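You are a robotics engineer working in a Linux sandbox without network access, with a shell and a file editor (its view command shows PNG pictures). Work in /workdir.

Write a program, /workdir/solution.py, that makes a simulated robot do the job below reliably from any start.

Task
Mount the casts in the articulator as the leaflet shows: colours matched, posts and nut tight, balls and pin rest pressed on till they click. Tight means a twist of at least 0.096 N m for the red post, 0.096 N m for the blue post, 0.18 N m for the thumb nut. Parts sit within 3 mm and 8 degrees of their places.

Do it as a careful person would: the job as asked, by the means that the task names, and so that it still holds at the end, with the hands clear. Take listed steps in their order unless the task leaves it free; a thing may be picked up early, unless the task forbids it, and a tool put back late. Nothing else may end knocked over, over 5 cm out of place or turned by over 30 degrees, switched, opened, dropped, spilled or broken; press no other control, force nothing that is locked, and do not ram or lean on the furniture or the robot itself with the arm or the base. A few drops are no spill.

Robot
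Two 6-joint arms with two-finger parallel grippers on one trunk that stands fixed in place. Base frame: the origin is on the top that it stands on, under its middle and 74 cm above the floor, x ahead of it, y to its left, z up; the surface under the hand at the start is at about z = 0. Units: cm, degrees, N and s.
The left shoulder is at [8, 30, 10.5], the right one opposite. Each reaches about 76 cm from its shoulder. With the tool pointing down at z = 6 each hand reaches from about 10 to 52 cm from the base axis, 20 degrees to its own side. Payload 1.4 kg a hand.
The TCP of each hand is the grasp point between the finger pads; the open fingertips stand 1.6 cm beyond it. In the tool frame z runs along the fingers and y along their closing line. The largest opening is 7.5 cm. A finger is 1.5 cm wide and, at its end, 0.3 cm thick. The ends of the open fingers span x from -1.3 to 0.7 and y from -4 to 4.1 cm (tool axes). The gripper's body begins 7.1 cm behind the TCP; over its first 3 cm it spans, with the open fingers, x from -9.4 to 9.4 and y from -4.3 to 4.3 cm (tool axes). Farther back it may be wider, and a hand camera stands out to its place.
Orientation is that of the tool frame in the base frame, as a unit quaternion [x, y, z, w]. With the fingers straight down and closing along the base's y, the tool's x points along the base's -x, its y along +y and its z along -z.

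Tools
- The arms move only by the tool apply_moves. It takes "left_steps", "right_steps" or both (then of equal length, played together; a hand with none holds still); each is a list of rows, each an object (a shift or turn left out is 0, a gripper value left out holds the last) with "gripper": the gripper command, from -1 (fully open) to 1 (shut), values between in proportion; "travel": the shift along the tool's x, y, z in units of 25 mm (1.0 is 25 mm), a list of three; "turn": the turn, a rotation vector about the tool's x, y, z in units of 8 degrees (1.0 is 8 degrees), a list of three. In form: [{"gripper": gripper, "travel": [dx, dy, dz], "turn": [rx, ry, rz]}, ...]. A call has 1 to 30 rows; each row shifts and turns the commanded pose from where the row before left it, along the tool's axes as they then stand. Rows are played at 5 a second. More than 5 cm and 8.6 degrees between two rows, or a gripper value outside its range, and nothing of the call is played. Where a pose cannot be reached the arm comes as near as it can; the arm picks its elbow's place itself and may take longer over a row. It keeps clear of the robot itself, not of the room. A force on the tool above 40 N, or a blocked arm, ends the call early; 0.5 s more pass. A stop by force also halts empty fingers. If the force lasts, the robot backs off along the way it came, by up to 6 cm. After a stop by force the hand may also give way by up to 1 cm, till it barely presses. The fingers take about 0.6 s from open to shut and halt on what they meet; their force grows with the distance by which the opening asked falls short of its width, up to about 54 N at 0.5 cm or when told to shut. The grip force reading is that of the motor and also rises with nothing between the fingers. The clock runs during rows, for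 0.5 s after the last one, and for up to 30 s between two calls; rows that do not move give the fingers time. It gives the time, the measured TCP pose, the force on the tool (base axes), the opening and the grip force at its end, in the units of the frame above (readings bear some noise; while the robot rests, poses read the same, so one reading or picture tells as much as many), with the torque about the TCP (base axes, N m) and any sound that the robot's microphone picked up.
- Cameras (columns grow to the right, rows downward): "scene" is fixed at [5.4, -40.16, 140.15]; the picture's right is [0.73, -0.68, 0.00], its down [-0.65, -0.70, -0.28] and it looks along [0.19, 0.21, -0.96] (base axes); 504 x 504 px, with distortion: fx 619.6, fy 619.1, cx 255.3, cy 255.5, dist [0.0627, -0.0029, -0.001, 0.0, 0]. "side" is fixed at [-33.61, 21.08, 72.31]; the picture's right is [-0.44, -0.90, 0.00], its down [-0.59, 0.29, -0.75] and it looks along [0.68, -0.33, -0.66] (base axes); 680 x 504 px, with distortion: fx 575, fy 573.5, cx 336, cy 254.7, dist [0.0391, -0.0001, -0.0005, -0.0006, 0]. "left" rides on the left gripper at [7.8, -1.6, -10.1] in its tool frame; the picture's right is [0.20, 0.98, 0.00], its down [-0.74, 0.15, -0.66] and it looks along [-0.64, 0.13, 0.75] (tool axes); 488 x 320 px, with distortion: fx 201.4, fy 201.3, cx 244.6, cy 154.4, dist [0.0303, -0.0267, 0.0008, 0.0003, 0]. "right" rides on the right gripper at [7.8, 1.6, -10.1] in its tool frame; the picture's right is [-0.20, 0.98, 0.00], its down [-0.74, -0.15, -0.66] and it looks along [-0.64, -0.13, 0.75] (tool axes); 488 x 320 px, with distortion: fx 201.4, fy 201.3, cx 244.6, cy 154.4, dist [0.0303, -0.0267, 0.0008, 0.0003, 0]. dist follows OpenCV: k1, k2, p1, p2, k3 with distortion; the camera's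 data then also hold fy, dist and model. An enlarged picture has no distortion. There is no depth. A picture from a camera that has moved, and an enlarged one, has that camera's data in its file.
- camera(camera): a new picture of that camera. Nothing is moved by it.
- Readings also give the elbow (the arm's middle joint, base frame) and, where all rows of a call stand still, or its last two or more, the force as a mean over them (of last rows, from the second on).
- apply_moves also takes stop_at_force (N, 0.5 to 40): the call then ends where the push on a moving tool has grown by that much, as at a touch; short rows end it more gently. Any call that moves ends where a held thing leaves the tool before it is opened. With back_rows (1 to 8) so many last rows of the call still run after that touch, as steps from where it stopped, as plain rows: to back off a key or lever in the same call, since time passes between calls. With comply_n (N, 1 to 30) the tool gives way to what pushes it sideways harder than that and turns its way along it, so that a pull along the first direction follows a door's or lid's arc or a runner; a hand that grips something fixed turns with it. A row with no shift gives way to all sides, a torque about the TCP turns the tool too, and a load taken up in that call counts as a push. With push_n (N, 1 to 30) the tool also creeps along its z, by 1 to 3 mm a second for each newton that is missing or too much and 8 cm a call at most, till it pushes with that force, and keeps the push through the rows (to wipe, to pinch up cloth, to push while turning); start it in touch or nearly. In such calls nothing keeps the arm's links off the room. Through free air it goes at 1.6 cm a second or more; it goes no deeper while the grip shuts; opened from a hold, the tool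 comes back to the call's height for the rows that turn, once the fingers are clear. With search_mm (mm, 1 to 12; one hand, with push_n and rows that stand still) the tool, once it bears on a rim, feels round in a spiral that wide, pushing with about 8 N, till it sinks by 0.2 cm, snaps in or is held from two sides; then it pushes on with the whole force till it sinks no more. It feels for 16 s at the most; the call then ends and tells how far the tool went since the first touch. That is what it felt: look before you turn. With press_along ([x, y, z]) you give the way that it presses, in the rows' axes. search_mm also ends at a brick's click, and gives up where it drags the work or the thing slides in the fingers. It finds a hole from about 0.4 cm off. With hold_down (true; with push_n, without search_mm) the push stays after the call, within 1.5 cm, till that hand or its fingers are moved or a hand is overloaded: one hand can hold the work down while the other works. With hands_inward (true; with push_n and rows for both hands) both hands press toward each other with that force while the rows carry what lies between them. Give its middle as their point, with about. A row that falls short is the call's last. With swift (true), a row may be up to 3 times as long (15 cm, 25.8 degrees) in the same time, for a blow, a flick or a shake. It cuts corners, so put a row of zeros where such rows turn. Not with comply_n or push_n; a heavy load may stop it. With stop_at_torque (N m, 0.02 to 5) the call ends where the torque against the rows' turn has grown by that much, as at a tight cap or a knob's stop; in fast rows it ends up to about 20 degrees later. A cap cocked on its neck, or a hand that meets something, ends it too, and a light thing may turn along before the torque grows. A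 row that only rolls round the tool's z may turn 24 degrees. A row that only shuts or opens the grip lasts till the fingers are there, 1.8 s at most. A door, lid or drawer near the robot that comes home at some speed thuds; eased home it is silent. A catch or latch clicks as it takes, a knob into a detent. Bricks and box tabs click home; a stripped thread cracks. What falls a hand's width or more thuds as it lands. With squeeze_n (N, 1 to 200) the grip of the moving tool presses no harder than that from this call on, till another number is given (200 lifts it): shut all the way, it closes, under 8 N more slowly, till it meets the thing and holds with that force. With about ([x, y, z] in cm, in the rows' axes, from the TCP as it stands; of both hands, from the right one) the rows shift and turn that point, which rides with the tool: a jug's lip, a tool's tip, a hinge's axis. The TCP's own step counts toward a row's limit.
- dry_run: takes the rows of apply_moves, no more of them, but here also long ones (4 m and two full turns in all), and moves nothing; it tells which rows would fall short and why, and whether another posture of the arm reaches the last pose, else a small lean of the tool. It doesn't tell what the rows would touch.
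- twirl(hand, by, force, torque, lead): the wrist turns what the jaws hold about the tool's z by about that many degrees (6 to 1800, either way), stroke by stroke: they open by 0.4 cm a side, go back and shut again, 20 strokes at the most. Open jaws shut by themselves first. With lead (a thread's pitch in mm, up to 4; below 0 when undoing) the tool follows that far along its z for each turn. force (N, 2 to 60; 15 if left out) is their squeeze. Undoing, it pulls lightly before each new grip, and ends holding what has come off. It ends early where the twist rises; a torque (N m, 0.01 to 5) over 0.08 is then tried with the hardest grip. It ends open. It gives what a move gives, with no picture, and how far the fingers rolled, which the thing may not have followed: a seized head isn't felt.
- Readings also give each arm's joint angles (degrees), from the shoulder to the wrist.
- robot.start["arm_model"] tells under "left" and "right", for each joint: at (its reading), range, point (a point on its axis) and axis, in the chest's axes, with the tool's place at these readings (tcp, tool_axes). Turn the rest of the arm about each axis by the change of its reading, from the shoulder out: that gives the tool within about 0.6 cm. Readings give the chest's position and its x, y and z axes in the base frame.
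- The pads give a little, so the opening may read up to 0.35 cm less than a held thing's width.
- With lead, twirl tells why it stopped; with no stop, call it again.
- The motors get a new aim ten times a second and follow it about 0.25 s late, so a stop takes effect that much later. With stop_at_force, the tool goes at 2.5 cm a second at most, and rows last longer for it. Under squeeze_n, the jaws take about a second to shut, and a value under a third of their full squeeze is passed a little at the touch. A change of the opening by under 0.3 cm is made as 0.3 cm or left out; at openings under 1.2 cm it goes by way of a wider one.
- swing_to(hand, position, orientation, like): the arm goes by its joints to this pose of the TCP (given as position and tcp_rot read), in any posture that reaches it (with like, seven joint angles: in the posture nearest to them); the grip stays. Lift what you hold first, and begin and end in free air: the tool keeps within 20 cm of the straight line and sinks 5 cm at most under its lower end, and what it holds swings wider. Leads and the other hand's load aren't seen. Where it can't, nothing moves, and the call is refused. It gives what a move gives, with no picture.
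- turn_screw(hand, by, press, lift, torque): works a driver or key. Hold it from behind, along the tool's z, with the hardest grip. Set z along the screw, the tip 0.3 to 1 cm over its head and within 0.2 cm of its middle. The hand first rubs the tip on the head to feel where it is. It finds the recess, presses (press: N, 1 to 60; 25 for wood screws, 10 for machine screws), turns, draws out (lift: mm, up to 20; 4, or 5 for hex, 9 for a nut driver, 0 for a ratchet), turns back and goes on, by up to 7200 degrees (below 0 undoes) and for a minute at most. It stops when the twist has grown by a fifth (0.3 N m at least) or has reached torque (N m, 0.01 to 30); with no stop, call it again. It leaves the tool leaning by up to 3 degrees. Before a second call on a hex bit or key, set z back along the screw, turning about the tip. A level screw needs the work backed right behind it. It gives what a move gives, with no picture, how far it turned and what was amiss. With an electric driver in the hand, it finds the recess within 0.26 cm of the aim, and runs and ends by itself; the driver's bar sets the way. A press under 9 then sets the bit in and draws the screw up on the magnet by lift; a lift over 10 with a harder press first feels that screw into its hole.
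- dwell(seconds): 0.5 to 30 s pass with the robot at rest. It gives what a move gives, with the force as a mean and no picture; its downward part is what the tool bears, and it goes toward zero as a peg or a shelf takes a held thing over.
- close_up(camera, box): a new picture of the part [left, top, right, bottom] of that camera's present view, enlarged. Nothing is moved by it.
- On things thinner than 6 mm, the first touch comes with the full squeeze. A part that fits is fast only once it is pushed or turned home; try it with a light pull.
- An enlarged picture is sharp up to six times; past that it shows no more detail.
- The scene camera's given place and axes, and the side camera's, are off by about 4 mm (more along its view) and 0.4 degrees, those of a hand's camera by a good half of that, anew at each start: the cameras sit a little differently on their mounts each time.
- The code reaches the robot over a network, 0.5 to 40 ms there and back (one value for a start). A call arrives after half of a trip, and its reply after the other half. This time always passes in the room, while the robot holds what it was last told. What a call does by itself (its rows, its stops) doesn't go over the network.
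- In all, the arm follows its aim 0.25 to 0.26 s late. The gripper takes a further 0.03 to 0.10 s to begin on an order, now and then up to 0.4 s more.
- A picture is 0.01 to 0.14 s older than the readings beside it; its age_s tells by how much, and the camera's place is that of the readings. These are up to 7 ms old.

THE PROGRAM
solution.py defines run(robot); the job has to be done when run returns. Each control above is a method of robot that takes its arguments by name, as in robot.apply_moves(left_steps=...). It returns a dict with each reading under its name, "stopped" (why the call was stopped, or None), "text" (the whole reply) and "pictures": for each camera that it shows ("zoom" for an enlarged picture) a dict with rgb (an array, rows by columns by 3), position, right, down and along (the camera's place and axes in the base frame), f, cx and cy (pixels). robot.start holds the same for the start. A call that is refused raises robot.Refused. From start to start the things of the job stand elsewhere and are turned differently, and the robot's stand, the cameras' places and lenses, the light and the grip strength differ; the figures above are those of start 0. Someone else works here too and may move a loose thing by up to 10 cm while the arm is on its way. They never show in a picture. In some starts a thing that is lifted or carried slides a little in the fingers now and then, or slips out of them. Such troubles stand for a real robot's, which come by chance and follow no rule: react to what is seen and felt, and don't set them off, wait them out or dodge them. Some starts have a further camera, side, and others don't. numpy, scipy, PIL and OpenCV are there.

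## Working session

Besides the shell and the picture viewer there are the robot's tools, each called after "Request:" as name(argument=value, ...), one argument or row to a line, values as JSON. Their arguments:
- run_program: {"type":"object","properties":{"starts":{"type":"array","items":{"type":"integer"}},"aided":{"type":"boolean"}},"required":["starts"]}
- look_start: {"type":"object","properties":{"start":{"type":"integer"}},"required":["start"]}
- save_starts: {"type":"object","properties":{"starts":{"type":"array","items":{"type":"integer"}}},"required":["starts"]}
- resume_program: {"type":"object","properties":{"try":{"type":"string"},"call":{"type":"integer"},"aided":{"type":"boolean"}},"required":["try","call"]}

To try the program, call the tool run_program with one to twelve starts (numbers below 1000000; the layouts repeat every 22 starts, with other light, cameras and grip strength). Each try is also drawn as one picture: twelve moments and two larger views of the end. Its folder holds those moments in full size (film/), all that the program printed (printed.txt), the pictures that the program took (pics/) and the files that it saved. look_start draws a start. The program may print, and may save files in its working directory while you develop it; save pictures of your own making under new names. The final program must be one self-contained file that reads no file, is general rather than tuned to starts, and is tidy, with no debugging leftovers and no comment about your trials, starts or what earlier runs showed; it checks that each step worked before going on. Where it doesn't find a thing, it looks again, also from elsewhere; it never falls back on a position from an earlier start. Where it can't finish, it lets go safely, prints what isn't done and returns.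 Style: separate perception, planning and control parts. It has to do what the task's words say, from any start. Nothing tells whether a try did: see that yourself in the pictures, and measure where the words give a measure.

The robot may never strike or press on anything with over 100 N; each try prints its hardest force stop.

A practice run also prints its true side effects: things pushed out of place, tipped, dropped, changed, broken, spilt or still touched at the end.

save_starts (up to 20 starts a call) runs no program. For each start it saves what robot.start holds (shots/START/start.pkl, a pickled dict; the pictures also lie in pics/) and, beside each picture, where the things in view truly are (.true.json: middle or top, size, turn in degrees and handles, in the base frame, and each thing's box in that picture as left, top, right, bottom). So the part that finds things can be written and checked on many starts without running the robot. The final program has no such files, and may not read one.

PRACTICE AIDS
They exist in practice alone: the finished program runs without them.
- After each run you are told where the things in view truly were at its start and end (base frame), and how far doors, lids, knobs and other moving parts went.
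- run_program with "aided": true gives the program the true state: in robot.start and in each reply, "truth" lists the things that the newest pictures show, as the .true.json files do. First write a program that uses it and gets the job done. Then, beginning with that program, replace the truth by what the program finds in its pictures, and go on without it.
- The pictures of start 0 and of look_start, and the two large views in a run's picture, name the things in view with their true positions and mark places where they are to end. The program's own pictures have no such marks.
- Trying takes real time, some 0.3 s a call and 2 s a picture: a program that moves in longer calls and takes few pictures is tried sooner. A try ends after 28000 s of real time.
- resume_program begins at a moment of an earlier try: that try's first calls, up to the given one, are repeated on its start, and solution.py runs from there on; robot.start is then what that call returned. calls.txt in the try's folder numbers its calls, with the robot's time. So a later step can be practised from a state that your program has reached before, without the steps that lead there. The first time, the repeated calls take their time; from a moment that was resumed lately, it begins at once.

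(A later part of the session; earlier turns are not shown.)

```bash
cd /workdir; cat src/e_room.py src/c_weyes.py src/b_things.py; cat dev/tr.py
```

```text
def _finger_balls():
    """Balls (x, y outward from the pad, z, radius) that fill one finger, in tool axes."""
    balls = []
    for z, left, thick in ((1.45, -1.0, 0.3), (1.0, -1.4, 0.42), (0.5, -1.85, 0.56), (0.0, -2.3, 0.7),
                           (-0.7, -3.0, 0.95), (-1.5, -3.9, 1.25), (-2.4, -5.2, 1.7), (-3.4, -7.0, 2.2),
                           (-4.7, -9.4, 2.4)):
        r = thick / 2
        count = int(min(5, np.ceil((0.55 - left) / (2.2 * r)) + 1))
        balls += [(x, r, z, r) for x in np.linspace(left + r, 0.55 - r, count)]
    return np.array(balls)


FINGER_BALLS = _finger_balls()


def hand_balls(opening, camera_side):
    """Balls (x, y, z, radius) that fill the hand with its camera, in tool axes."""
    fingers = [(FINGER_BALLS + (0, opening / 2, 0, 0)) * (1, side, 1, 1) for side in (1, -1)]
    body = [(x, y, -6.7, 1.5) for x in (-8.0, -5.6, -3.2, -0.7) for y in (-3.0, -1.0, 1.0, 3.0)]
    body += [(-4.56, 0, z, 3.4) for z in (-10.0, -13.0, -16.0)] + [(-8.0, 0, -9.7, 2.2)]
    body += [(x, camera_side * (x + 2) / 6.5, -11.7, 0.9) for x in (0.0, 2.0, 4.0, 6.0)]
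    body += [(8.6, camera_side * 1.75, -11.0, 1.9)]
    return np.vstack(fingers + [body])


@functools.cache
def link_balls(chain):
    """Balls that fill the arm's links at the rest posture: (link, balls) pairs."""
    _, shoulder, elbow, pitch, yaw, _ = chain.points
    upward = unit(np.cross(pitch - elbow, chain.axes[1]))
    knee = elbow + 4.5 * upward + 4 * unit(pitch - elbow)

    def row(a, b, count, radius):
        return np.c_[np.linspace(a, b, count), np.full(count, radius)]

    return [(1, row(shoulder + 0.3 * (elbow - shoulder), elbow, 5, 4.6)),
            (2, row(knee, pitch, 7, 4.3)),
            (3, row((pitch + yaw) / 2, yaw, 2, 4.3)),
            (4, row(chain.wrist, chain.wrist, 1, 3.8))]


def placed_balls(T, balls):
    centres = carry(T, balls[..., :3])
    return np.concatenate([centres, np.broadcast_to(balls[..., 3:], centres.shape[:-1] + (1,))], -1)


def arm_balls(hand, side, joints, opening, load=None):
    """Balls that fill an arm, its hand and its load (balls in tool axes), for one or many postures."""
    links = hand.footing @ np.array(hand.chain.links(joints + hand.joint_errors(hand.joints)))
    tool = links[5] @ hand.chain.tool
    balls = [placed_balls(links[k], b) for k, b in link_balls(hand.chain)]
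    balls.append(placed_balls(tool, hand_balls(opening, 1 if side == "right" else -1)))
    return np.concatenate(balls + ([] if load is None else [placed_balls(tool, load)]), -2)


class Room:
    """The table top and upright boxes with rounded corners that an arm has to keep clear of."""

    def __init__(self, boxes):
        poses, self.halves, self.rounding = (np.array(column, np.float32) for column in zip(*boxes))
        self.frames, self.centres = inverse(poses).astype(np.float32), poses[:, :3, 3]
        self.sizes = norm(self.halves)

    def clearance(self, balls, table=0.0, most=5.0):
        """The least free space, up to most, around each set of balls (n x m x 4)."""
        centres, radii = balls[..., :3].astype(np.float32), balls[..., 3].astype(np.float32)
        least = np.minimum((centres[..., 2] - radii).min(-1) + table, most)
        low, high = (centres - radii[..., None]).min(1), (centres + radii[..., None]).max(1)
        away = norm(np.maximum(np.maximum(low[:, None] - self.centres, self.centres - high[:, None]), 0))
        for k, near in enumerate((away - self.sizes < most).T):
            if not near.any():
                continue
            over = np.abs(centres[near] @ self.frames[k, :3, :3].T + self.frames[k, :3, 3]) - self.halves[k]
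            dx, dy = over[..., 0] + self.rounding[k], over[..., 1] + self.rounding[k]
            flat = np.hypot(np.maximum(dx, 0), np.maximum(dy, 0)) + np.minimum(np.maximum(dx, dy), 0)
            flat -= self.rounding[k]
            tall = over[..., 2]
            distance = np.hypot(np.maximum(flat, 0), np.maximum(tall, 0)) + np.minimum(np.maximum(flat, tall), 0)
            least[near] = np.minimum(least[near], (distance - radii[near]).min(-1))
        return least


class Guard:
    """The robot halts an arm that comes near its own body; this tells how far postures stay from that."""
    FINGER = np.array([(0.1, 0, 0.6, 0.6), (0.1, 0.8, -2.9, 0.8), (-3.5, -0.5, -3.6, 2.2),
                       (-0.2, 1.6, -6.2, 1.2), (-4.4, 0.8, -6.8, 1.9), (-8, 1.2, -6.2, 1.5)])
    HAND = np.array([(8.6, 1.9, -11.3, 1.3), (7.1, 1.9, -10.3, 1.4), (-7.3, 1.8, -7.3, 2.2), (-7.3, -1.8, -7.3, 2.2),
                     (-4.6, 0, -9.5, 3.7), (-4.6, 0, -14.5, 3), (-4.6, 0, -17.5, 3)])

    def __init__(self, chain, side):
        self.chain, self.hand = chain, self.HAND * (1, 1 if side == "right" else -1, 1, 1)
        feet = [(pose(chain.foot * (1, side, 1)), (1.7, 8.8, 4.4), 0.1) for side in (1, -1)]
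        self.fixed = Room(feet + [(pose(), (1.9, 1.9, 7.2), 1.9), (MAST_POSE @ pose(40 * Z), (0.1, 0.1, 40), 0.1)])
        _, shoulder, elbow, pitch, yaw, _ = chain.points
        self.shoulder = np.array([(*shoulder, 5.0), (*chain.foot[:2], shoulder[2], 4.8)])
        self.upper = np.c_[shoulder + np.outer((0.15, 0.3, 0.45, 0.6), elbow - shoulder), (4.9, 3.9, 4.1, 3.0)]
        self.wrist = np.array([(*pitch, 4.3), (*yaw, 3.7)])

    def clearance(self, joints, opening):
        links = self.chain.links(joints)
        fingers = [(self.FINGER + (0, opening / 2, 0, 0)) * (1, side, 1, 1) for side in (1, -1)]
        hand = placed_balls(links[5] @ self.chain.tool, np.vstack([self.hand, *fingers]))
        arm = np.hstack([placed_balls(links[0], self.shoulder), placed_balls(links[1], self.upper)])[:, None]
        apart = norm(hand[:, :, None, :3] - arm[..., :3]) - hand[:, :, None, 3] - arm[..., 3]
        fixed = self.fixed.clearance(np.hstack([hand, placed_balls(links[3], self.wrist)]), np.inf, 8.0) - 2.5
        return np.minimum(apart.min((1, 2)), fixed)


JOINT_WEIGHTS = np.array([40.0, 40.0, 35.0, 25.0, 20.0, 14.0])


def joint_way(a, b, step=1.5):
    count = int(np.ceil(norm((b - a) * JOINT_WEIGHTS) / step)) + 1
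    return np.linspace(a, b, max(count, 2))


def find_route(start, goal, clearance, draw, margin):
    """Postures that lead from start to goal and keep a margin, except close to their ends."""
    ends = np.array([start, goal])
    at_ends = np.minimum(clearance(ends) - 0.15, margin)

    def free(a, b):
        way = joint_way(a, b)
        away = norm((way[:, None] - ends) * JOINT_WEIGHTS)
        needed = np.minimum((at_ends + 0.1 * away).min(1), margin)
        return all((clearance(way[s]) >= needed[s]).all() for s in (np.s_[len(way) // 2 % 4::4], np.s_[:]))

    if free(start, goal):
        return [start, goal]
    random = np.random.default_rng(0)
    trees = [([start], [None]), ([goal], [None])]

    def grow(tree, aim, longest):
        nodes, parents = tree
        distances = norm((np.array(nodes) - aim) * JOINT_WEIGHTS)
        k = int(distances.argmin())
        new = nodes[k] + (aim - nodes[k]) * min(1, longest / (distances[k] + 1e-9))
        if not free(nodes[k], new):
            return None
        nodes.append(new)
        parents.append(k)
        return new

    def branch(tree):
        k, out = len(tree[0]) - 1, []
        while k is not None:
            out.append(tree[0][k])
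            k = tree[1][k]
        return out

    for turn, aim in enumerate(draw(random)):
        new = grow(trees[turn % 2], aim, random.uniform(6, 30))
        if new is not None and grow(trees[1 - turn % 2], new, np.inf) is not None:
            route = branch(trees[0])[::-1] + branch(trees[1])[1:]
            break
    else:
        return None
    for _ in range(2):
        dense = [route[0]] + [q for a, b in zip(route, route[1:]) for q in joint_way(a, b, 8)[1:]]
        route, k = [dense[0]], 0
        while k < len(dense) - 1:
            k = next((j for j in range(len(dense) - 1, k + 1, -1) if free(dense[k], dense[j])), k + 1)
            route.append(dense[k])
        route = route[::-1]
    return route


# ======================================================================================
# Perception: looking at known things
# ======================================================================================

SIDES = ("left", "right")
SURE_MATCH = 0.58
SURPRISING = 20
MAST_POSE = pose((0, 0, 9), rot(-19 * DEG * Y))
MAST = Blob(np.array([(0, 0, 2, 5.2), (0, 0, 7, 4.2)] + [(*point(MAST_POSE, k * Z), 2.2) for k in range(0, 90, 2)]))


class Eyes:
    """Takes enlarged pictures, fits the things in them and hands the result to the belief."""

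    def __init__(self, robot, belief):
        self.robot, self.belief = robot, belief
        self.lenses = {name: Picture(robot.start["pictures"][name]) for name in SIDES + ("scene",)}
        self.openings = {side: robot.start[f"{side}_grip_width"] for side in SIDES}
        self.viewpoints, self.random = {}, np.random.default_rng(0)
        belief.put("scene camera", None, self.lenses["scene"].read_pose, spread((0.35, 0.35, 0.6), 0.35))
        for side in SIDES:
            mount = inverse(reading_pose(robot.start, side)) @ self.lenses[side].read_pose
            belief.put(f"{side} camera", side, mount, spread((0.22, 0.22, 0.3), 0.3))

    def picture(self, camera, points, margin):
        """An enlarged picture around points of the room, with a margin in cm."""
        lens = self.lenses[camera]
        seen = carry(inverse(self.belief.pose(f"{camera} camera")), points)
        pixels = lens.project(seen).clip(0, lens.size)
        reach = (pixels.max(0) - pixels.min(0)) / 2 + margin * lens.focal / max(np.median(seen[:, 2]), 5)
        half = lens.size / 2 * np.clip((2 * reach / lens.size).max(), 1 / 6, 0.995)
        middle = np.clip((pixels.max(0) + pixels.min(0)) / 2, half + 0.1, lens.size - half - 0.1)
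        reply = self.robot.close_up(camera=camera, box=np.r_[middle - half, middle + half].tolist())
        return Picture(reply["pictures"]["zoom"])

    def whole_picture(self, camera):
        reply = self.robot.close_up(camera=camera, box=[0, 0, *self.lenses[camera].size.tolist()])
        return Picture(reply["pictures"]["zoom"])

    def look(self, camera, names, focus=None):
        """Look at the named things, or at points of them; returns how well each one matched."""
        if focus is None:
            focus = np.vstack([carry(self.belief.pose(n), SHAPES[n].corners) for n in names])
        doubt = np.sqrt(self.belief.expect(names, f"{camera} camera")[1].diagonal().reshape(-1, 6)[:, :3].sum(1).max())
        return self.study(self.picture(camera, focus, 0.7 + 2.5 * doubt), camera, names)

    def arms_in(self, camera):
        """What hides things from a camera: the arms' shapes, with their poses in its frame."""
        back = inverse(self.belief.pose(f"{camera} camera"))
        shapes = [(hand_shape(self.openings[side]), back @ self.belief.pose(side)) for side in SIDES]
        shapes.append((MAST, back))
        for side, hand in self.belief.hands.items():
            if side != camera:
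                balls = arm_balls(hand, side, hand.joints, self.openings[side])
                shapes.append((Blob(balls[(balls[:, 3] > 1.4) | (balls[:, 3] == 0.9)] + (0, 0, 0, 0.3)), back))
        return shapes

    def study(self, picture, camera, names):
        fits = self.fit(picture, camera, names)
        self.absorb(camera, fits, names[0])
        return fits

    def fit(self, picture, camera, names):
        """Fit the named things, and the other parts in view, to a picture."""
        belief, frame = self.belief, f"{camera} camera"
        back = inverse(belief.pose(frame))
        known = {n: back @ belief.pose(n) for n in belief.known(SHAPES)}
        fitted = [n for n, T in known.items() if n in names or n not in SCENERY and shows(picture, SHAPES[n], T)]
        fitted = sorted(fitted, key=lambda n: (n not in names, -SHAPES[n].radius))[:max(len(names), 7)]
        others = self.arms_in(camera) + [(SHAPES[n], T) for n, T in known.items() if n not in fitted]
        shapes, (poses, covariance) = [SHAPES[n] for n in fitted], belief.expect(fitted, frame)
        covariance = covariance + block_diag(*map(leeway, shapes, poses))
        named = [k for k, n in enumerate(fitted) if n in names]
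        groups = [[k for k, n in enumerate(fitted) if belief.root(n) != camera]] + [[k] for k in named]
        best = None
        for widen, scatter in self._searches(covariance):
            doubt = widen ** 2 * covariance
            start = scatter * self.random.multivariate_normal(np.zeros(len(doubt)), doubt, check_valid="ignore", method="eigh")
            fits = fit_shapes(picture, shapes, poses, doubt, others, groups, start)
            score = sum(f.length * (f.match - 0.3) for f in fits) / (1 + 0.04 * widen)
            if best is None or score > best[0]:
                best = score, fits
            if all(best[1][k].match > SURE_MATCH or best[1][k].length < 12 * (k > 0) for k in named):
                break
        return dict(zip(fitted, best[1]))

    @staticmethod
    def _searches(covariance):
        """For each search in turn: how much wider than the doubt it is, and how far off it sets out."""
        turn = np.sqrt(covariance.diagonal().reshape(-1, 6)[:, 3:].sum(1).max())
        count = 10 if turn > 4.5 * DEG else 3 if turn > 3 * DEG else 0
        return [(1, 0), (3, 0)] + [(1, 0.8)] * count

    def absorb(self, camera, fits, subject):
        """Hand fits to the belief. Like views err alike, so each thing has an image that is a little off it.

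        A surprising fit counts only for the subject of the look and for things that plainly match.
        """
        belief, frame, findings = self.belief, f"{camera} camera", {}
        fits = {name: fit for name, fit in fits.items() if fit.good}
        for name, fit in fits.items():
            image, eye = f"{name} as {camera} sees it", inverse(fit.pose)[:3, 3]
            if image not in belief.frames:
                belief.put(image, name, np.eye(4), np.zeros((6, 6)))
            change = norm(eye - self.viewpoints.get(image, -1e3 * eye)) / norm(eye - SHAPES[name].centre)
            self.viewpoints[image] = eye
            offness = np.linalg.inv(fit.information / 4 + np.linalg.inv(leeway(SHAPES[name], fit.pose)))
            belief.fade(image, 0.97 * np.exp(-change / 0.6), offness)
            findings[name] = image, frame, fit.pose, fit.information, fit.gradient
        for name, fit in fits.items():
            plain = fit.match > SURE_MATCH and (name == subject or belief.frames[name].parent is None and fit.length > 8)
            for size in 0.05 * 1.6 ** np.arange(8):
                if belief.surprise(*findings[name]) < SURPRISING:
                    break
                if not plain:
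                    del findings[name]
                    break
                if belief.frames[name].parent is None:
                    belief.stir(name, size, 4 * size)
                else:
                    belief.loosen(name, spread(size, 8 * size))
                if camera in SIDES and belief.frames[name].parent is None:
                    belief.shake(camera, size)
        if findings:
            belief.absorb(list(findings.values()))


def leeway(shape, T):
    """How far off a shape at the pose T in a camera's frame may seem to be; most of all in its distance."""
    sight = inverse(T)[:3, 3] - shape.centre
    covariance = spread(0.06, 0.07 / shape.radius / DEG)
    covariance[:3, :3] += np.outer(sight, sight) * (0.06 / shape.radius) ** 2
    about_centre = adjoint(pose(shape.centre))
    return about_centre @ covariance @ about_centre.T


def shows(picture, shape, T):
    corners = carry(T, shape.corners[::3])
    return (picture.inside(picture.project(corners)) & (corners[:, 2] > 3)).mean() > 0.15


def key_block(z, colour):
    return prism(mirrored((0.85, -0.9), (1.35, 0.9)), z, z + 0.6, colour, top=0.12)


def base_shape():
    plates = [prism(outline, 0.3, 1.5, "grey", 0.1, 0.1)
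              for outline in (rectangle(-7.4, 7.4, 4.1, 7.5, 0.8), rectangle(-3.2, 3.2, -8.8, 4.4, 1.2))]
    studs = [prism(circle(0.3, x, 5.8), 1.5, 2.7, "grey", 0.08) for x in (-5.5, 5.5)]
    discs = [Mark(circle(1.3, x, 5.8), 1.5, colour) for x, colour in ((-5.5, "red"), (5.5, "blue"))]
    return Shape(plates + studs + [key_block(1.5, "grey"), prism(circle(0.5, 0, -6.8), 1.5, 2.2, "grey", 0.12)], discs)


def post_shape(colour):
    return Shape([prism(circle(0.9), 0, 6.75, colour), prism(circle(0.44), 6.75, 8.8, "grey", 0.12)])


def ball_shape(colour):
    return Shape([prism(circle(0.89), 0.03, 1.3, colour)], [Mark(circle(0.57), 0.03, colour, -1)], (1.88 * Z, 0.7))


def plate_shape(colour, top):
    return Shape([prism(circle(2.8), 0, 0.97, colour), top], [Mark(mirrored((0, -2.52), (0.42, -1.79)), 1.0, "white")])


def upper_arm_shape():
    sockets = [prism(rectangle(x, x + 2.57, 4.5, 7.07, 0.25), 0, 1.58, "black") for x in (-6.8, 4.23)]
    bars = [prism(rectangle(-1.19, 1.19, -5.77, 4.6), 0.36, 1.18, "grey"),
            prism(rectangle(-4.23, 4.23, 4.6, 6.96), 0.36, 1.18, "grey")]
    holes = [Mark(circle(0.35), 1.18, "black"), Mark(circle(0.34, 0, -6.8), 1.58, "black")]
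    return Shape(sockets + bars + [prism(circle(1.08, 0, -6.8), 0, 1.58, "grey")], holes)


CAST = mirrored((1.27, -2.8), (2.64, -1.19), (3.33, 1.77), (2.635, 2.79))
TEETH = mirrored((0.8, -2.0), (2.0, -1.2), (2.7, 0.2), (3.05, 1.7), (2.8, 2.2))
BITE = mirrored((0, -2.74), (1.45, -2.37), (2.7, -1.14), (3.3, 1.05), (3.04, 1.55), (0, 2.35))
SHAPES = {
    "base": base_shape(),
    "board": Shape([prism(rectangle(-7.5, 7.5, -2.4, 2.4), 0, 0.8, "white"), prism(circle(1.1, 5.2), 0.8, 4.2, "white")],
                   [Mark(circle(0.46, 5.2), 4.2, "grey")]),
    "red post": post_shape("red"),
    "blue post": post_shape("blue"),
    "beam": Shape([prism(rectangle(-6.82, 6.82, -1.1, 1.1, 0.52), 0, 0.95, "grey")],
                  [Mark(circle(0.51, x), 0.97, "black") for x in (-5.5, 5.5)]),
    "red ball": ball_shape("red"),
    "blue ball": ball_shape("blue"),
    "green plate": plate_shape("green", key_block(0.99, "green")),
    "pin rest": Shape([prism(circle(1.5), 0, 1.12, "white")], [Mark(circle(0.5), 1.2, "grey")]),
    "lower cast": Shape([prism(inset(CAST, 0.08), 0, 1.2, "white"), prism(CAST, 1.2, 2.28, "yellow"),
                         prism(TEETH, 2.27, 3.75, "yellow", drawn=False)]),
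    "wax bite": Shape([prism(BITE, 0, 0.97, "pink")], [Mark(inset(BITE, 0.24), 0.97, "pink")]),
    "upper cast": Shape([prism(TEETH, -0.05, 1.31, "slate", drawn=False), prism(CAST, 1.3, 2.6, "slate"),
                         prism(inset(CAST, 0.03), 2.6, 3.68, "white"), key_block(3.69, "white")]),
    "orange plate": plate_shape("orange", prism(circle(0.29), 0.97, 3.0, "grey", 0.08)),
    "upper arm": upper_arm_shape(),
    "incisal pin": Shape([prism(circle(0.3), 0, 10.0, "grey"), prism(circle(0.71), 10.0, 11.58, "grey")]),
    "thumb nut": Shape([prism(circle(1.38), 0.55, 1.56, "black"), prism(circle(0.8), 0, 0.55, "black", drawn=False)],
                       [Mark(circle(0.42), 1.62, "black")]),
    "leaflet": Shape([prism(rectangle(-21, 21, 0, 30.3), -0.4, 0, "paper")]),
    "wax box": Shape([prism(rectangle(-9, 9, -4.5, 4.5), 0, 4, "red")], [Mark(rectangle(-9, 9, -4.5, -0.6), 4, "white")]),
    "putty tub": Shape([prism(circle(4.5), 0, 1.3, "white"), prism(circle(4.5), 1.3, 5.8, "blue", 0.4),
                        prism(circle(4.1), 5.8, 7.5, "blue")]),
}
SCENERY = ("leaflet", "wax box", "putty tub")
IN_BOARD = {"red post": pose((-5.2, 0, 0.8)), "blue post": pose((0, 0, 0.8)), "incisal pin": pose((5.2, 0, 1.2))}
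ROUND_PARTS = {"red post", "blue post", "red ball", "blue ball", "pin rest", "incisal pin", "thumb nut", "putty tub"}


def lies(T):
    return abs(T[2, 2]) < 0.45


def lying_pose(name, x, y, yaw):
    """A round part on its side, with its middle over (x, y) and its top towards yaw."""
    shape = SHAPES[name]
    T = pose((x, y, 0), rot(yaw * Z) @ rot((87.6 if name == "incisal pin" else 90) * DEG * Y)) @ pose(-shape.centre)
    return shifted(T, -carry(T, shape.corners)[:, 2].min() * Z)


def stances(name):
    """The ways in which a thing may rest on the table, with its middle over the origin."""
    upright = pose(rotation=rot(60 * DEG * X * (name == "leaflet")))
    upright = shifted(upright, -point(upright, SHAPES[name].centre) * (1, 1, 0))
    lying = lying_pose(name, 0, 0, 0)
    return [lying] if name == "incisal pin" else [lying, upright] if name[-4:] in ("ball", "post") else [upright]


def hand_shape(opening, margin=0.2):
    """The fingers and the hand's body, a little enlarged: they hide what is behind them."""
    def finger(side):
        rings = [level(rectangle(left - margin, 0.55 + margin,
                                 *sorted((side * (opening / 2 - margin / 2), side * (opening / 2 + thick + margin)))), z)
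                 for z, left, thick in ((-4.7, -9.4, 2.4), (1.6 + margin, -1.0, 0.3))]
        return Solid(np.array(rings), "black", drawn=False)

    return Shape([finger(1), finger(-1), prism(rectangle(-9.4, 1, -6.5, 6.5), -8, -4.5, "black")])
import traceback
DEPTH=[0]
def brief(v):
    if isinstance(v,(Arm,)): return v.side
    if isinstance(v,Step): return v.name
    if isinstance(v,Grip): return 'grip(tilt %.0f%s)'%(np.arccos(-v.pose[2,2].clip(-1,1))/DEG*np.sign(v.pose[2,0]+1e-9),' skew %.0f'%(v.skew/DEG) if v.skew else '')
    if isinstance(v,Leg): return f'leg({v.side} {brief(v.grip)} {v.goal[:3,3]} c{v.cost:.1f} {"last" if v.last else "relay"})'
    if isinstance(v,(float,np.floating)): return '%.2f'%v
    if isinstance(v,(list,tuple)): return '['+', '.join(map(brief,v))+']'
    if isinstance(v,(str,int,bool,Trouble)) or v is None: return str(v)
    return '.'
def traced(cls,name,after=None,quiet=False):
    f=getattr(cls,name)
    def g(self,*a,**k):
        if not quiet: log('|'*DEPTH[0]+name,*map(brief,a))
        DEPTH[0]+=1
        try: r=f(self,*a,**k)
        except Trouble as e:
            if not hasattr(e,'told'): e.told=1; log('|'*DEPTH[0]+'TROUBLE in',name,':',e,'@',[x.name for x in traceback.extract_tb(e.__traceback__) if x.name!='g'])
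            raise
        finally: DEPTH[0]-=1
        if after:
            try: after(self,r,*a,**k)
            except KeyError: pass
        return r
    setattr(cls,name,g)
def seat_err(J,name):
    t=Spy.truth[name]; B=truth_pose('base'); B[2,3]=0; s=[s for s in STEPS if s.name==name][0]
    c=point(inverse(B),t['centre']); T=J.belief.relative(name,'base')[0]
    log(f"   = {name}: true xy {c[:2]-s.seat[:2]-SHAPES[name].centre[:2]} z {t['foot_top_z']} yaw {wrap((t['yaw']-Spy.truth['base']['yaw'])*DEG)/DEG:.0f} tilt {t['tilt']} | belief {T[:3,3]-s.seat} yaw {yaw_of(T)/DEG:.1f} tilt {np.arccos(min(1,T[2,2]))/DEG:.1f}")
def _glide(arm,r,T,*a,**k):
    if k.get('learn')==False: log('   glide: miss',arm.pose[:3,3]-T[:3,3],'F',arm.force,*[(Spy.truth[n]['foot_top_z'][0],Spy.truth[n]['tilt']) for n in SHAPES if n in Spy.truth and arm.belief.root(n)==arm.side])
traced(Arm,'glide',_glide,True)
traced(Arm,'fingers',lambda arm,r,*a,**k:log('   fingers',arm.opening,r[arm.side+'_gripper_force'],k),True)
traced(Planner,'next_leg',lambda s,r,*a:log('   plan',brief(r),s.parking[0]/DEG),True); traced(Planner,'sweep',lambda s,r,*a:log('   sweep',brief(r)),True)
traced(Bench,'calibrate',lambda J,r,arm:log('   cal',arm.hand.values[:3],arm.hand.values[3:11]/DEG,'mount',J.belief.frames[arm.side+' camera'].pose[:3,3]))
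traced(Bench,'reach_for',lambda J,r,arm,name,grip,lift:errs(J,name),True)
traced(Bench,'take',lambda J,r,arm,step,grip:log('   in hand',step_of(J.belief.frames[step.name].pose@grip.pose)/U6))
traced(Bench,'line_up',lambda J,r,arm,name,onto,goal,h:seat_err(J,name),True)
traced(Bench,'lower',lambda J,r,arm,step,goal:seat_err(J,step.name))
traced(Bench,'set_down',lambda J,r,arm,name,T:errs(J,name)); traced(Bench,'leave',lambda J,r,name,leg:errs(J,name),True)
traced(Bench,'sink',lambda J,r,arm,step,g,aside:log('   sank to %.2f'%r,aside,*([Spy.truth[step.name]['foot_top_z'][0],Spy.truth[step.name]['tilt']] if step.name in Spy.truth else [])),True)
traced(Bench,'astray',lambda J,r,step:log('   astray %.2f %.2f %.1f'%(r[0],r[1],r[2]/DEG)),True)
traced(Bench,'stroke',lambda J,r,arm,step,grip,angle,sq,*a,**k:log(f'   stroke {angle/DEG:.0f} sq {sq} Tz {r:.3f} turns {J.turned[step.name]/TURN:.2f}',Spy.truth.get(step.name,{}).get('foot_top_z'),*([('%.0f'%wrap((Spy.truth['upper cast']['yaw']-Spy.truth['base']['yaw'])*DEG).__truediv__(DEG))] if step.name=='thumb nut' and 'base' in Spy.truth else [])),True)
traced(Bench,'press',lambda J,r,step:seat_err(J,step.name)); traced(Arm,'bear_down',lambda arm,r,T,at,f:log('   bear',f,point(arm.pose,at)-point(T,at),arm.force),True); traced(Bench,'screw',lambda J,r,step:seat_err(J,step.name))
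traced(Bench,'slide_base',lambda J,r,leg:errs(J,'base')); traced(Bench,'find'); traced(Bench,'sight',None,True); traced(Bench,'check_seated',None,True)
traced(Finder,'search',lambda s,r,camera,names:log('   search',camera,len(names),'lost',r),True)
traced(Finder,'gone',lambda s,r,names:r and log('   gone',r),True)
traced(Job,'recover'); traced(Job,'attempt',None,True)
def look_at(J,tag):
    p=J.eyes.picture('scene',carry(J.belief.pose('base'),np.array([[-8,-9,0],[8,9,14],[8,-9,0],[-8,9,14.]])),1); cv2.imwrite(f'scene_{tag}.png',p.rgb[:,:,::-1].astype(np.uint8))
def _done(job,r,step):
    checkpoint(job,STEPS.index(step)+1); log('DONE',step.name,'cpu %.0f'%time.process_time(),time.strftime('%H:%M')); seat_err(job.bench,step.name)
traced(Job,'do',_done); traced(Job,'make_room',lambda job,r:checkpoint(job,0))
def _sur(b,r,name,*a):
    if r>SURPRISING: log('     surprise',name,'%.0f'%r)
traced(Belief,'surprise',_sur,True)
_run=run
def run(robot):
    try: _run(Spy(robot)); log('END')
    except Exception: log('CRASH',traceback.format_exc()); raise
def go_on(robot,path,upto=99):
    job=restore(Spy(robot),path)
    try:
        for step in STEPS[len(job.done):upto]: job.do(step)
    except Trouble as e: log('STOPPED',e)
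    except Exception: log('CRASH',traceback.format_exc()); raise
    job.withdraw(); log('END')
```

```bash
cd /workdir; cat src/c_belief.py; sed -n 150,281p src/c_xfinder.py; cat dev/spy.py; cat dev/lg.sh
```

```text
# ======================================================================================
# Perception: one joint belief about the arms' errors and the places of things
# ======================================================================================


def spread(shift, turn):
    """The covariance of a small step with these standard deviations (cm; degrees)."""
    return np.diag(np.r_[np.broadcast_to(shift, 3), np.broadcast_to(turn, 3) * DEG] ** 2)


def reading_pose(reading, side):
    return pose(reading[f"{side}_position"], Rotation.from_quat(reading[f"{side}_tcp_rot"]).as_matrix())


def read_joints(chain, reading, side):
    """An arm's joint angles; the tool's pose tells them more finely than their own readings do."""
    rough, fine = np.array(reading[f"{side}_joint angles"])[JOINTS] * DEG, chain.solve(reading_pose(reading, side))[0]
    return fine if np.abs(fine - rough).max() < 4 * DEG else rough


class HandError:
    """How a hand's true pose differs from its reading.

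    The values are a shift and a lean of the arm's foot, then for each joint an offset, its give
    under the arm's weight and a wandering rest. Play in the gears is followed from the readings.
    """
    GIVE = np.array([0, 0.045, 0.045, 0.3, 0.5, 0]) * DEG
    WANDER = np.array([0.07, 0.06, 0.08, 0.15, 0.13, 0.15]) * DEG
    PRIOR = np.r_[1.1, 0.9, 0.5, np.array([0.7, 0.7, 0.7, 0.6, 0.6, 3.0, 3.0, 3.5]) * DEG, 0.5 * GIVE, WANDER]
    PLAY = np.array([0.12, 0, 0, 0.04, 0.05, 0.02]) * DEG

    def __init__(self, chain, at, joints):
        self.chain, self.at, self.values = chain, at, np.zeros(len(self.PRIOR))
        self.wandering = slice(at.stop - 6, at.stop)
        self.joints, self.play = joints, np.zeros(6)

    @property
    def footing(self):
        return shifted(turned(np.eye(4), rot(np.r_[self.values[3:5], 0]), self.chain.foot), self.values[:3])

    def joint_errors(self, joints):
        offsets, give, wander = self.values[5:].reshape(3, 6)
        return offsets + (self.GIVE + give) * self.chain.torques(joints) + wander

    def true_pose(self, joints):
        return self.footing @ self.chain.forward(joints + self.joint_errors(joints))

    def joints_for(self, T):
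        """The joint readings at which the hand is truly at T, and the room left in their range."""
        joints, slack = self.chain.solve(inverse(self.footing) @ T)
        joints = joints - self.joint_errors(joints - self.values[5:11])
        return joints, np.where(slack < -0.9, slack, self.chain.slack(joints))

    @property
    def pose(self):
        return self.true_pose(self.joints + self.play)

    def slope(self):
        """How a step of the true pose, in its own axes, depends on the values."""
        T = self.pose
        of_foot = adjoint(inverse(shifted(T, -self.chain.foot)))[:, :5]
        rates = self.chain.rates(self.joints + self.joint_errors(self.joints))
        rates = np.vstack([T[:3, :3].T @ rates[:3], T[:3, :3].T @ rates[3:]])
        return np.hstack([of_foot, rates, rates * self.chain.torques(self.joints), rates])


@dataclass
class Frame:
    """A thing or a camera: its pose in its parent's frame, and its place in the covariance."""
    parent: str
    pose: np.ndarray
    at: slice


class Belief:
    """A Kalman filter over frames that hang on the room (None), on a hand or on each other."""

    def __init__(self):
        self.covariance = np.zeros((0, 0))
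        self.frames, self.hands = {}, {}

    def _grow(self, count):
        self.covariance = np.pad(self.covariance, (0, count))
        return slice(len(self.covariance) - count, len(self.covariance))

    def _reset(self, at, covariance):
        self.covariance[at], self.covariance[:, at] = 0, 0
        self.covariance[at, at] = covariance

    def add_hand(self, side, chain, reading):
        hand = self.hands[side] = HandError(chain, self._grow(len(HandError.PRIOR)), read_joints(chain, reading, side))
        self._reset(hand.at, np.diag(hand.PRIOR ** 2))

    def put(self, name, parent, T, covariance):
        """Say anew where a frame is in its parent, forgetting what was known of it."""
        at = self.frames[name].at if name in self.frames else self._grow(6)
        self.frames[name] = Frame(parent, T, at)
        self._reset(at, covariance)

    def lose(self, name):
        """Forget where a thing is. Till it is found again it lies far under the floor, with all that rides on it."""
        self.put(name, None, pose(-1000 * Z), np.zeros((6, 6)))

    def known(self, names):
        return [name for name in names if self.pose(name)[2, 3] > -100]

    def loosen(self, name, covariance):
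        at = self.frames[name].at
        self.covariance[at, at] += covariance

    def _fade(self, at, kept, covariance):
        self.covariance[at] *= kept
        self.covariance[:, at] *= kept
        self.covariance[at, at] += (1 - kept ** 2) * covariance

    def fade(self, name, kept, covariance):
        """Let a frame's small offset from its parent partly give way to a new, unknown one."""
        frame = self.frames[name]
        frame.pose = nudge(kept * step_of(frame.pose))
        self._fade(frame.at, kept, covariance)

    def stir(self, name, shift, turn):
        """Allow for a slide and a spin of a thing on what it rests on (cm; degrees)."""
        level_axes = adjoint(pose(rotation=self.pose(name)[:3, :3].T))
        self.loosen(name, level_axes @ spread((shift, shift, 0), (0, 0, turn)) @ level_axes.T)

    def shake(self, side, turn):
        """Allow for a bend of each joint of an arm by about this many degrees."""
        at = self.hands[side].wandering
        self.covariance[at, at] += (turn * DEG) ** 2 * np.eye(6)

    def hang(self, name, parent):
        """Let a frame ride with another parent from now on."""
        T, slope = self.relative(name, parent)
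        frame = self.frames[name]
        self.covariance[frame.at] = slope @ self.covariance
        self.covariance[:, frame.at] = self.covariance @ slope.T
        frame.parent, frame.pose = parent, T

    def follow(self, side, reading):
        """Take a hand's new reading."""
        hand = self.hands[side]
        joints = read_joints(hand.chain, reading, side)
        way = norm((joints - hand.joints) * JOINT_WEIGHTS)
        hand.play = np.clip(hand.play - (joints - hand.joints), -hand.PLAY, hand.PLAY)
        hand.joints = joints
        kept = np.exp(-(way + min(10 * way, 2)) / 20)
        hand.values[-6:] *= kept
        self._fade(hand.wandering, kept, np.diag(hand.WANDER ** 2))

    def root(self, name):
        """The hand that a frame rides with, or None."""
        return self.root(self.frames[name].parent) if name in self.frames else name

    def pose(self, name):
        if name is None or name in self.hands:
            return self.hands[name].pose if name else np.eye(4)
        return self.pose(self.frames[name].parent) @ self.frames[name].pose

    def _slope(self, name):
        slope = np.zeros((6, len(self.covariance)))
        if name in self.hands:
            slope[:, self.hands[name].at] = self.hands[name].slope()
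        elif name is not None:
            frame = self.frames[name]
            slope = adjoint(inverse(frame.pose)) @ self._slope(frame.parent)
            slope[:, frame.at] = np.eye(6)
        return slope

    def relative(self, name, other):
        """A frame's pose in another, and how a step of it depends on the filter's state."""
        T = inverse(self.pose(other)) @ self.pose(name)
        return T, self._slope(name) - adjoint(inverse(T)) @ self._slope(other)

    def expect(self, names, other):
        """The poses of frames in another, and their joint covariance."""
        poses, slopes = zip(*(self.relative(name, other) for name in names))
        return poses, np.vstack(slopes) @ self.covariance @ np.vstack(slopes).T

    def surprise(self, name, other, T, information, gradient):
        """A finding's squared distance from what was expected, in standard deviations."""
        (expected,), covariance = self.expect([name], other)
        off = step_of(inverse(expected) @ T)
        return off @ np.linalg.solve(np.eye(6) + information @ covariance, information @ off + 2 * gradient)

    def absorb(self, findings):
        """Take in findings (name, other frame, pose in it, information, gradient)."""
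        information = block_diag(*(f[3] for f in findings))
        gradient = np.concatenate([f[4] for f in findings])
        taken = np.zeros(len(self.covariance))
        for _ in range(3):
            poses, slopes = zip(*(self.relative(*f[:2]) for f in findings))
            slope = np.vstack(slopes)
            off = np.concatenate([step_of(inverse(f[2]) @ T) for f, T in zip(findings, poses)])
            shared = self.covariance @ slope.T
            gain = np.linalg.solve(np.eye(len(off)) + slope @ shared @ information, shared.T).T
            step = gain @ (gradient + information @ (slope @ taken - off)) - taken
            taken += step
            for hand in self.hands.values():
                hand.values += step[hand.at]
            for frame in self.frames.values():
                frame.pose = frame.pose @ nudge(step[frame.at])
        self.covariance -= gain @ information @ shared.T
        self.covariance = (self.covariance + self.covariance.T) / 2

    def insist(self, name, other, T, shift, turn):
        """Take in that a frame is at T in another, within these deviations (cm; degrees)."""
        self.absorb([(name, other, T, np.diag(1 / spread(shift, turn).diagonal()), np.zeros(6))])
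    def by_colour(self, probes, row):
        """How well each of a thing's own colours fits where a row (score, x, y, yaw) puts it."""
        fitness = self.fitness(carry(flat_pose(*row[1:]), probes.points), probes.colours)
        return np.array([fitness[probes.colours == k].mean() for k in np.unique(probes.colours) if k])

    def shows(self, points):
        rows, columns, inside = self._pixels(points)
        return inside & ~self.blank[rows, columns]

    def suspects(self, probes, spots, yaws):
        """How well a thing fits at the likelier of these spots: rows of score, x, y and yaw, the best first."""
        places, core = level(spots, 0)[:, None], probes.core()
        places = places[self.fitness(places + probes.points[core] * Z, probes.colours[core]).max(1) > self.BLANK - 0.02]
        if len(places) > 1500:
            places = places[(self.fitness(places + level(circle(probes.size + 2)[::4], 0), 0) > 0.6).sum(1) > 1]
        spots = places[:, 0, :2]
        rows = np.vstack([np.c_[self.score(probes, spots, yaw), spots, np.full(len(spots), yaw)] for yaw in yaws])
        return rows[np.argsort(-rows[:, 0])[:20000]]


def grid_of(bounds, step):
    return np.stack(np.meshgrid(*(np.arange(low, high, step) for low, high in np.transpose(bounds))), -1).reshape(-1, 2)


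def distinct(rows, count, apart, turned_by=np.inf):
    """The first few rows (score, x, y, yaw) that differ by a distance or a turn."""
    out = []
    while len(rows) and len(out) < count:
        out.append(rows[0])
        rows = rows[(norm(rows[:, 1:3] - rows[0, 1:3]) > apart) | (np.abs(wrap(rows[:, 3] - rows[0, 3])) > turned_by)]
    return out


class Finder:
    """Searches whole pictures for things by their colours, and makes sure of each by its edges in a closer view."""

    def __init__(self, belief, eyes):
        self.belief, self.eyes = belief, eyes
        for name in SHAPES:
            belief.lose(name)
        for name, T in IN_BOARD.items():
            belief.put(name, "board", T, spread((0.1, 0.1, 0.05), (0.7, 0.7, 0)))

    def family(self, name):
        """A thing and what rides on it."""
        return [name] + [n for n in SHAPES if self.belief.frames[n].parent == name]

    def probes(self, name, stance, blur):
        return make_probes([(SHAPES[n], stance @ self.belief.relative(n, name)[0]) for n in self.family(name)], blur)

    def view(self, picture, camera, sought=(), table=None):
        view = View(picture, self.belief.pose(f"{camera} camera"), self.eyes.arms_in(camera), table)
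        for name in self.belief.known(SHAPES):
            if name not in sought:
                view.hide(SHAPES[name], self.belief.pose(name))
        return view

    def search(self, camera, names):
        """Look for lost things in all that a camera sees; returns those that stay lost."""
        overview = self.view(self.eyes.whole_picture(camera), camera)
        for name in sorted(names, key=lambda n: -SHAPES[n].radius):
            suspects = []
            for stance in stances(name):
                probes = self.probes(name, stance, 0.3)
                rows = overview.suspects(probes, grid_of(WORKSPACE, 0.35 + 0.06 * probes.size), yaws_for(probes.size, 1.0))
                suspects += [(row, stance) for row in distinct(plausible(name, rows), 3, probes.size) if row[0] > 0.6]
            suspects.sort(key=lambda suspect: -suspect[0][0])
            if any(self.confirm(camera, name, stance, row, overview.table) for row, stance in suspects[:4]):
                overview.back = inverse(self.belief.pose(f"{camera} camera"))
                for n in self.family(name):
                    overview.hide(SHAPES[n], self.belief.pose(n))
            else:
                self.belief.lose(name)
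        return [name for name in names if not self.belief.known([name])]

    def suppose(self, camera, name, stance, row):
        """Believe a thing to rest where a row (score, x, y, yaw) from a camera's picture says."""
        size, frame = SHAPES[name].radius, f"{camera} camera"
        self.belief.put(name, None, flat_pose(*row[1:]) @ stance, spread(0.5, 2) if name in SCENERY else spread(0.01, 0.1))
        self.belief.stir(name, 10, np.clip(16 / size, 5, 12) * (name not in ROUND_PARTS or lies(stance)))
        T = self.belief.relative(name, frame)[0]
        sight = unit(inverse(T)[:3, 3])
        across = (np.eye(3) - np.outer(sight, sight)) / (0.15 + 0.05 * size) ** 2
        self.belief.absorb([(name, frame, T, block_diag(across, np.zeros((3, 3))), np.zeros(6))])

    def confirm(self, camera, name, stance, row, table):
        """Take a closer look at a suspect; where it is the thing, the belief learns its place."""
        family, probes = self.family(name), self.probes(name, stance, 0.06)
        self.suppose(camera, name, stance, row)
        picture = self.eyes.picture(camera, np.vstack([carry(self.belief.pose(n), SHAPES[n].corners) for n in family]), 3.0)
        view, reach = self.view(picture, camera, family, table), 1 + 0.1 * probes.size
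        rows = view.suspects(probes, grid_of([row[1:3] - reach, row[1:3] + reach], reach / 10), yaws_for(probes.size, 0.2))
        rows, tried = plausible(name, rows), []
        for row in distinct(rows, 1 if name in ROUND_PARTS and not lies(stance) else 5, np.inf, 25 * DEG):
            fitness = view.by_colour(probes, row)
            if row[0] > max(rows[0, 0] - 0.1, 0.7) and ("plate" not in name or fitness.min() > 0.45):
                self.suppose(camera, name, stance, row)
                fits = self.eyes.fit(picture, camera, family)
                match = np.average([fits[n].match for n in family], weights=[fits[n].length + 1e-6 for n in family])
                if fits[name].good and match > 0.45 or "ball" in name and row[0] > 0.78:
                    tried.append((match + row[0], row, fits))
                if match > 0.7:
                    break
        if tried:
            _, row, fits = max(tried, key=lambda t: t[0])
            self.suppose(camera, name, stance, row)
            self.eyes.absorb(camera, fits, name)
        return bool(tried)

    def gone(self, names):
        """Those of the things that the scene camera should see in their places, but doesn't."""
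        view = self.view(self.eyes.whole_picture("scene"), "scene", [n for name in names for n in self.family(name)])
        missing = []
        for name in names:
            T = self.belief.pose(name)
            middle = point(T, SHAPES[name].centre) * (1, 1, 0)
            probes = self.probes(name, shifted(T, -middle), 0.3)
            spots = middle[:2] + grid_of([(-0.6, -0.6), (0.7, 0.7)], 0.3)
            fitness = view.by_colour(probes, np.r_[0, spots[view.score(probes, spots, 0).argmax()], 0])
            if view.shows(middle + probes.points).mean() > 0.8 and fitness.max() < 0.55:
                missing.append(name)
        return missing


def plausible(name, rows):
    """The rows (score, x, y, yaw) that may be true: the leaflet faces the robot."""
    return rows[np.sin(np.arctan2(rows[:, 2], rows[:, 1]) - rows[:, 3]) > 0.3] if name == "leaflet" else rows


def yaws_for(size, step):
    """Yaws between which the far end of a thing of this size moves by about a step."""
    return np.linspace(0, 2 * np.pi, int(np.clip(2 * np.pi * size / step, 16, 90)), endpoint=False)
# ---- dev harness
import pickle, time, os, json, sys, types
np.set_printoptions(precision=2,suppress=True,linewidth=200)
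LONG={'base':'articulator base','beam':'cross beam','green plate':'green mounting plate','orange plate':'orange mounting plate','red ball':'red hinge ball','blue ball':'blue hinge ball','board':'parts board','putty tub':'putty base tub'}
SHORT={v:k for k,v in LONG.items()}
U6=np.r_[1,1,1,DEG,DEG,DEG]
class Spy:
    n=0; t=0; truth={}; pics=0
    def __init__(s,robot): s.__dict__['r']=robot; s.__dict__['start']=robot.start; s.__dict__['Refused']=robot.Refused; Spy.note(robot.start)
    def proxy(s,start): s.__dict__['start']=start; return s
    @staticmethod
    def note(r):
        Spy.t=r.get('time_s',Spy.t)
        for t in r.get('truth') or []: Spy.truth[SHORT.get(t['name'],t['name'])]=t
    def __getattr__(s,name):
        def f(**k):
            Spy.n+=1; r=getattr(s.r,name)(**k); Spy.note(r)
            extra={a:b for a,b in r.items() if not(a.startswith(('left_','right_','chest')) or a in('text','pictures','time_s','truth') or 'joints allow' in a or b is None)}
            if extra and name not in('camera','close_up'): log('    >',name,extra)
            return r
        return f
def log(*a):
    with open('log.txt','a') as f: print(f'[{Spy.n} {Spy.t:.0f}s]',*a,file=f)
def truth_pose(n,t=None):
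    t=t or Spy.truth[n]; R=rot(t['yaw']*DEG*Z)
    if t['tilt']>45: R=R@rot(90*DEG*Y)
    return pose(np.array(t['centre'])-R@SHAPES[n].centre,R)
def overlay(pic,items,others=(),up=2):
    im=cv2.resize(pic.rgb[:,:,::-1].astype(np.uint8),None,fx=up,fy=up,interpolation=cv2.INTER_CUBIC)
    for k,(s,T) in enumerate(items):
        o=visible_outline(pic,s,T,items[:k]+items[k+1:]+list(others))
        for p,r in zip(o.pixels,o.rim): cv2.circle(im,tuple(np.round(((p+.5)*up-.5)*16).astype(int)),9,(0,255,0) if r else (0,255,255),-1,cv2.LINE_AA,4)
    return im
_study=Eyes.study
def study(self,picture,camera,names):
    _reg(); os.makedirs('looks',exist_ok=True); b=self.belief; fr=camera+' camera'
    state=pickle.dumps((b,self.openings,self.viewpoints)); before={n:b.relative(n,fr)[0] for n in b.frames if n in SHAPES}
    t=time.process_time(); fits=_study(self,picture,camera,names); t=time.process_time()-t
    log(f'    look {camera[0]}',' | '.join(f"{n} m{f.match:.2f} l{f.length:.0f} d{norm(point(f.pose,SHAPES[n].centre)-point(before[n],SHAPES[n].centre)):.2f}" for n,f in fits.items() if n in names or n=='base'))
    back=inverse(b.pose(fr))
    cv2.imwrite(f'looks/{Spy.n:04d}.png',picture.rgb[:,:,::-1].astype(np.uint8))
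    pickle.dump(dict(state=state,camera=camera,names=names,fits=fits,focal=picture.focal,centre=picture.centre,read=picture.read_pose,truth=dict(Spy.truth),hands=self.arms_in(camera),after={n:back@b.pose(n) for n in before}),open(f'looks/{Spy.n:04d}.pkl','wb'))
    return fits
Eyes.study=study
def _reg():
    m=types.ModuleType('sol'); m.__dict__.update(globals()); sys.modules['sol']=m
    for v in list(globals().values()):
        if isinstance(v,type) and v.__module__ in(__name__,'sol'): v.__module__='sol'
class Pk(pickle.Pickler):
    def persistent_id(s,o): return 'robot' if isinstance(o,Spy) else None
def checkpoint(job,tag):
    _reg()
    for l in job.bench.eyes.lenses.values(): l._gradients={}
    Pk(open(f'cp_{tag}.pkl','wb')).dump((job,Spy.n,Spy.truth)); log('CHECKPOINT',tag,'call',Spy.n)
def restore(robot,path):
    _reg()
    u=type('U',(pickle.Unpickler,),{'persistent_load':lambda s,p:robot})(open(path,'rb'))
    job,Spy.n,Spy.truth=u.load(); return job
def seed_from_truth(job,start):
    import glob
    for f in glob.glob(f'/workdir/shots/{start}/pics/*.true.json'):
        for t in json.load(open(f))['things']: Spy.truth.setdefault(SHORT.get(t['name'],t['name']),t)
    a,b=(np.array(Spy.truth[n]['centre']) for n in('red post','blue post'))
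    Spy.truth.setdefault('board',dict(centre=[b[0],b[1],2.1],yaw=np.arctan2(*(b-a)[1::-1])/DEG,tilt=0))
    for n,t in Spy.truth.items():
        if n=='leaflet': job.belief.put(n,None,flat_pose(*t['centre'][:2],t['yaw']*DEG)@pose((0,-1.9,0))@stances(n)[0],spread(.1,.1))
        elif n in SHAPES:
            T=truth_pose(n); T[2,3]={'red post':.8,'blue post':.8,'incisal pin':1.2}.get(n,.9 if t['tilt']>45 else 0)
            A=adjoint(inverse(pose((0,0,0),T[:3,:3])))
            job.belief.put(n,None,T,A@spread((.2,.2,.01),(.1,.1,0 if n in ROUND_PARTS and t['tilt']<45 else 1.5))@A.T+(spread(0,(2,2,0)) if n=='incisal pin' else 0))
        else: job.planner.obstacles.append((flat_pose(*t['centre'][:2],t['yaw']*DEG,t['centre'][2]),np.array(t['size'])/2+1,0))
def fresh(robot,path,done):
    """a new Bench from the truth kept in a checkpoint; the first `done` steps are mounted"""
    restore(robot,path); J=Bench(robot.proxy(start_of(start_number()))); seed_from_truth(J,start_number())
    for s in STEPS[:done]: J.belief.put(s.name,'base',pose(s.seat),spread(.05,(.5,.5,.5*(s.name not in ROUND_PARTS))))
    for a in J.arms.values(): a.call('dwell',seconds=.5); a.lose_aim()
    return J
def start_of(n): return pickle.load(open(f'/workdir/shots/{n}/start.pkl','rb'))
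def start_number():
    n=int(os.getcwd().split('start')[-1].split('_')[0]); return {6:50,7:51}.get(n%22,n%22)
def errs(job,*names):
    for n in names:
        t=Spy.truth[n]; T=job.belief.pose(n)
        log('  truth',n,t['centre'],'yaw',t['yaw'],'tilt',t['tilt'],t.get('foot_top_z'),'belief',point(T,SHAPES[n].centre),'yaw %.1f tilt %.1f'%(yaw_of(T)/DEG,np.arccos(min(1,T[2,2]))/DEG))
def state(arm,tag=''):
    r=arm.reading; s=arm.side
    log(' ',tag,'pos',arm.pose[:3,3],'aim-read',arm.aim[:3,3]-reading_pose(r,s)[:3,3],'F',arm.force,'T',r[s+'_wrist_torque'],'w',arm.opening,'gf',r[s+'_gripper_force'],'q',(arm.hand.joints/DEG).round(0))
_reg()
#!/bin/bash
# lg.sh run [from pattern] [to pattern]: short log ; V=1 for glides, V=2 also looks
f=$(ls -d /workdir/runs/$1*|head -1)/log.txt
case ${V:-0} in 0) x="     look \|CHECKP\|glide:\|bear \|fingers \||take\||lower\|surprise\|trace";; 1) x="     look \|CHECKP";; *) x=CHECKP;; esac
sed -n "/${2:-.}/,/${3:-NOTHING}/p" $f | grep -v "$x" | cut -c1-${W:-150}
```

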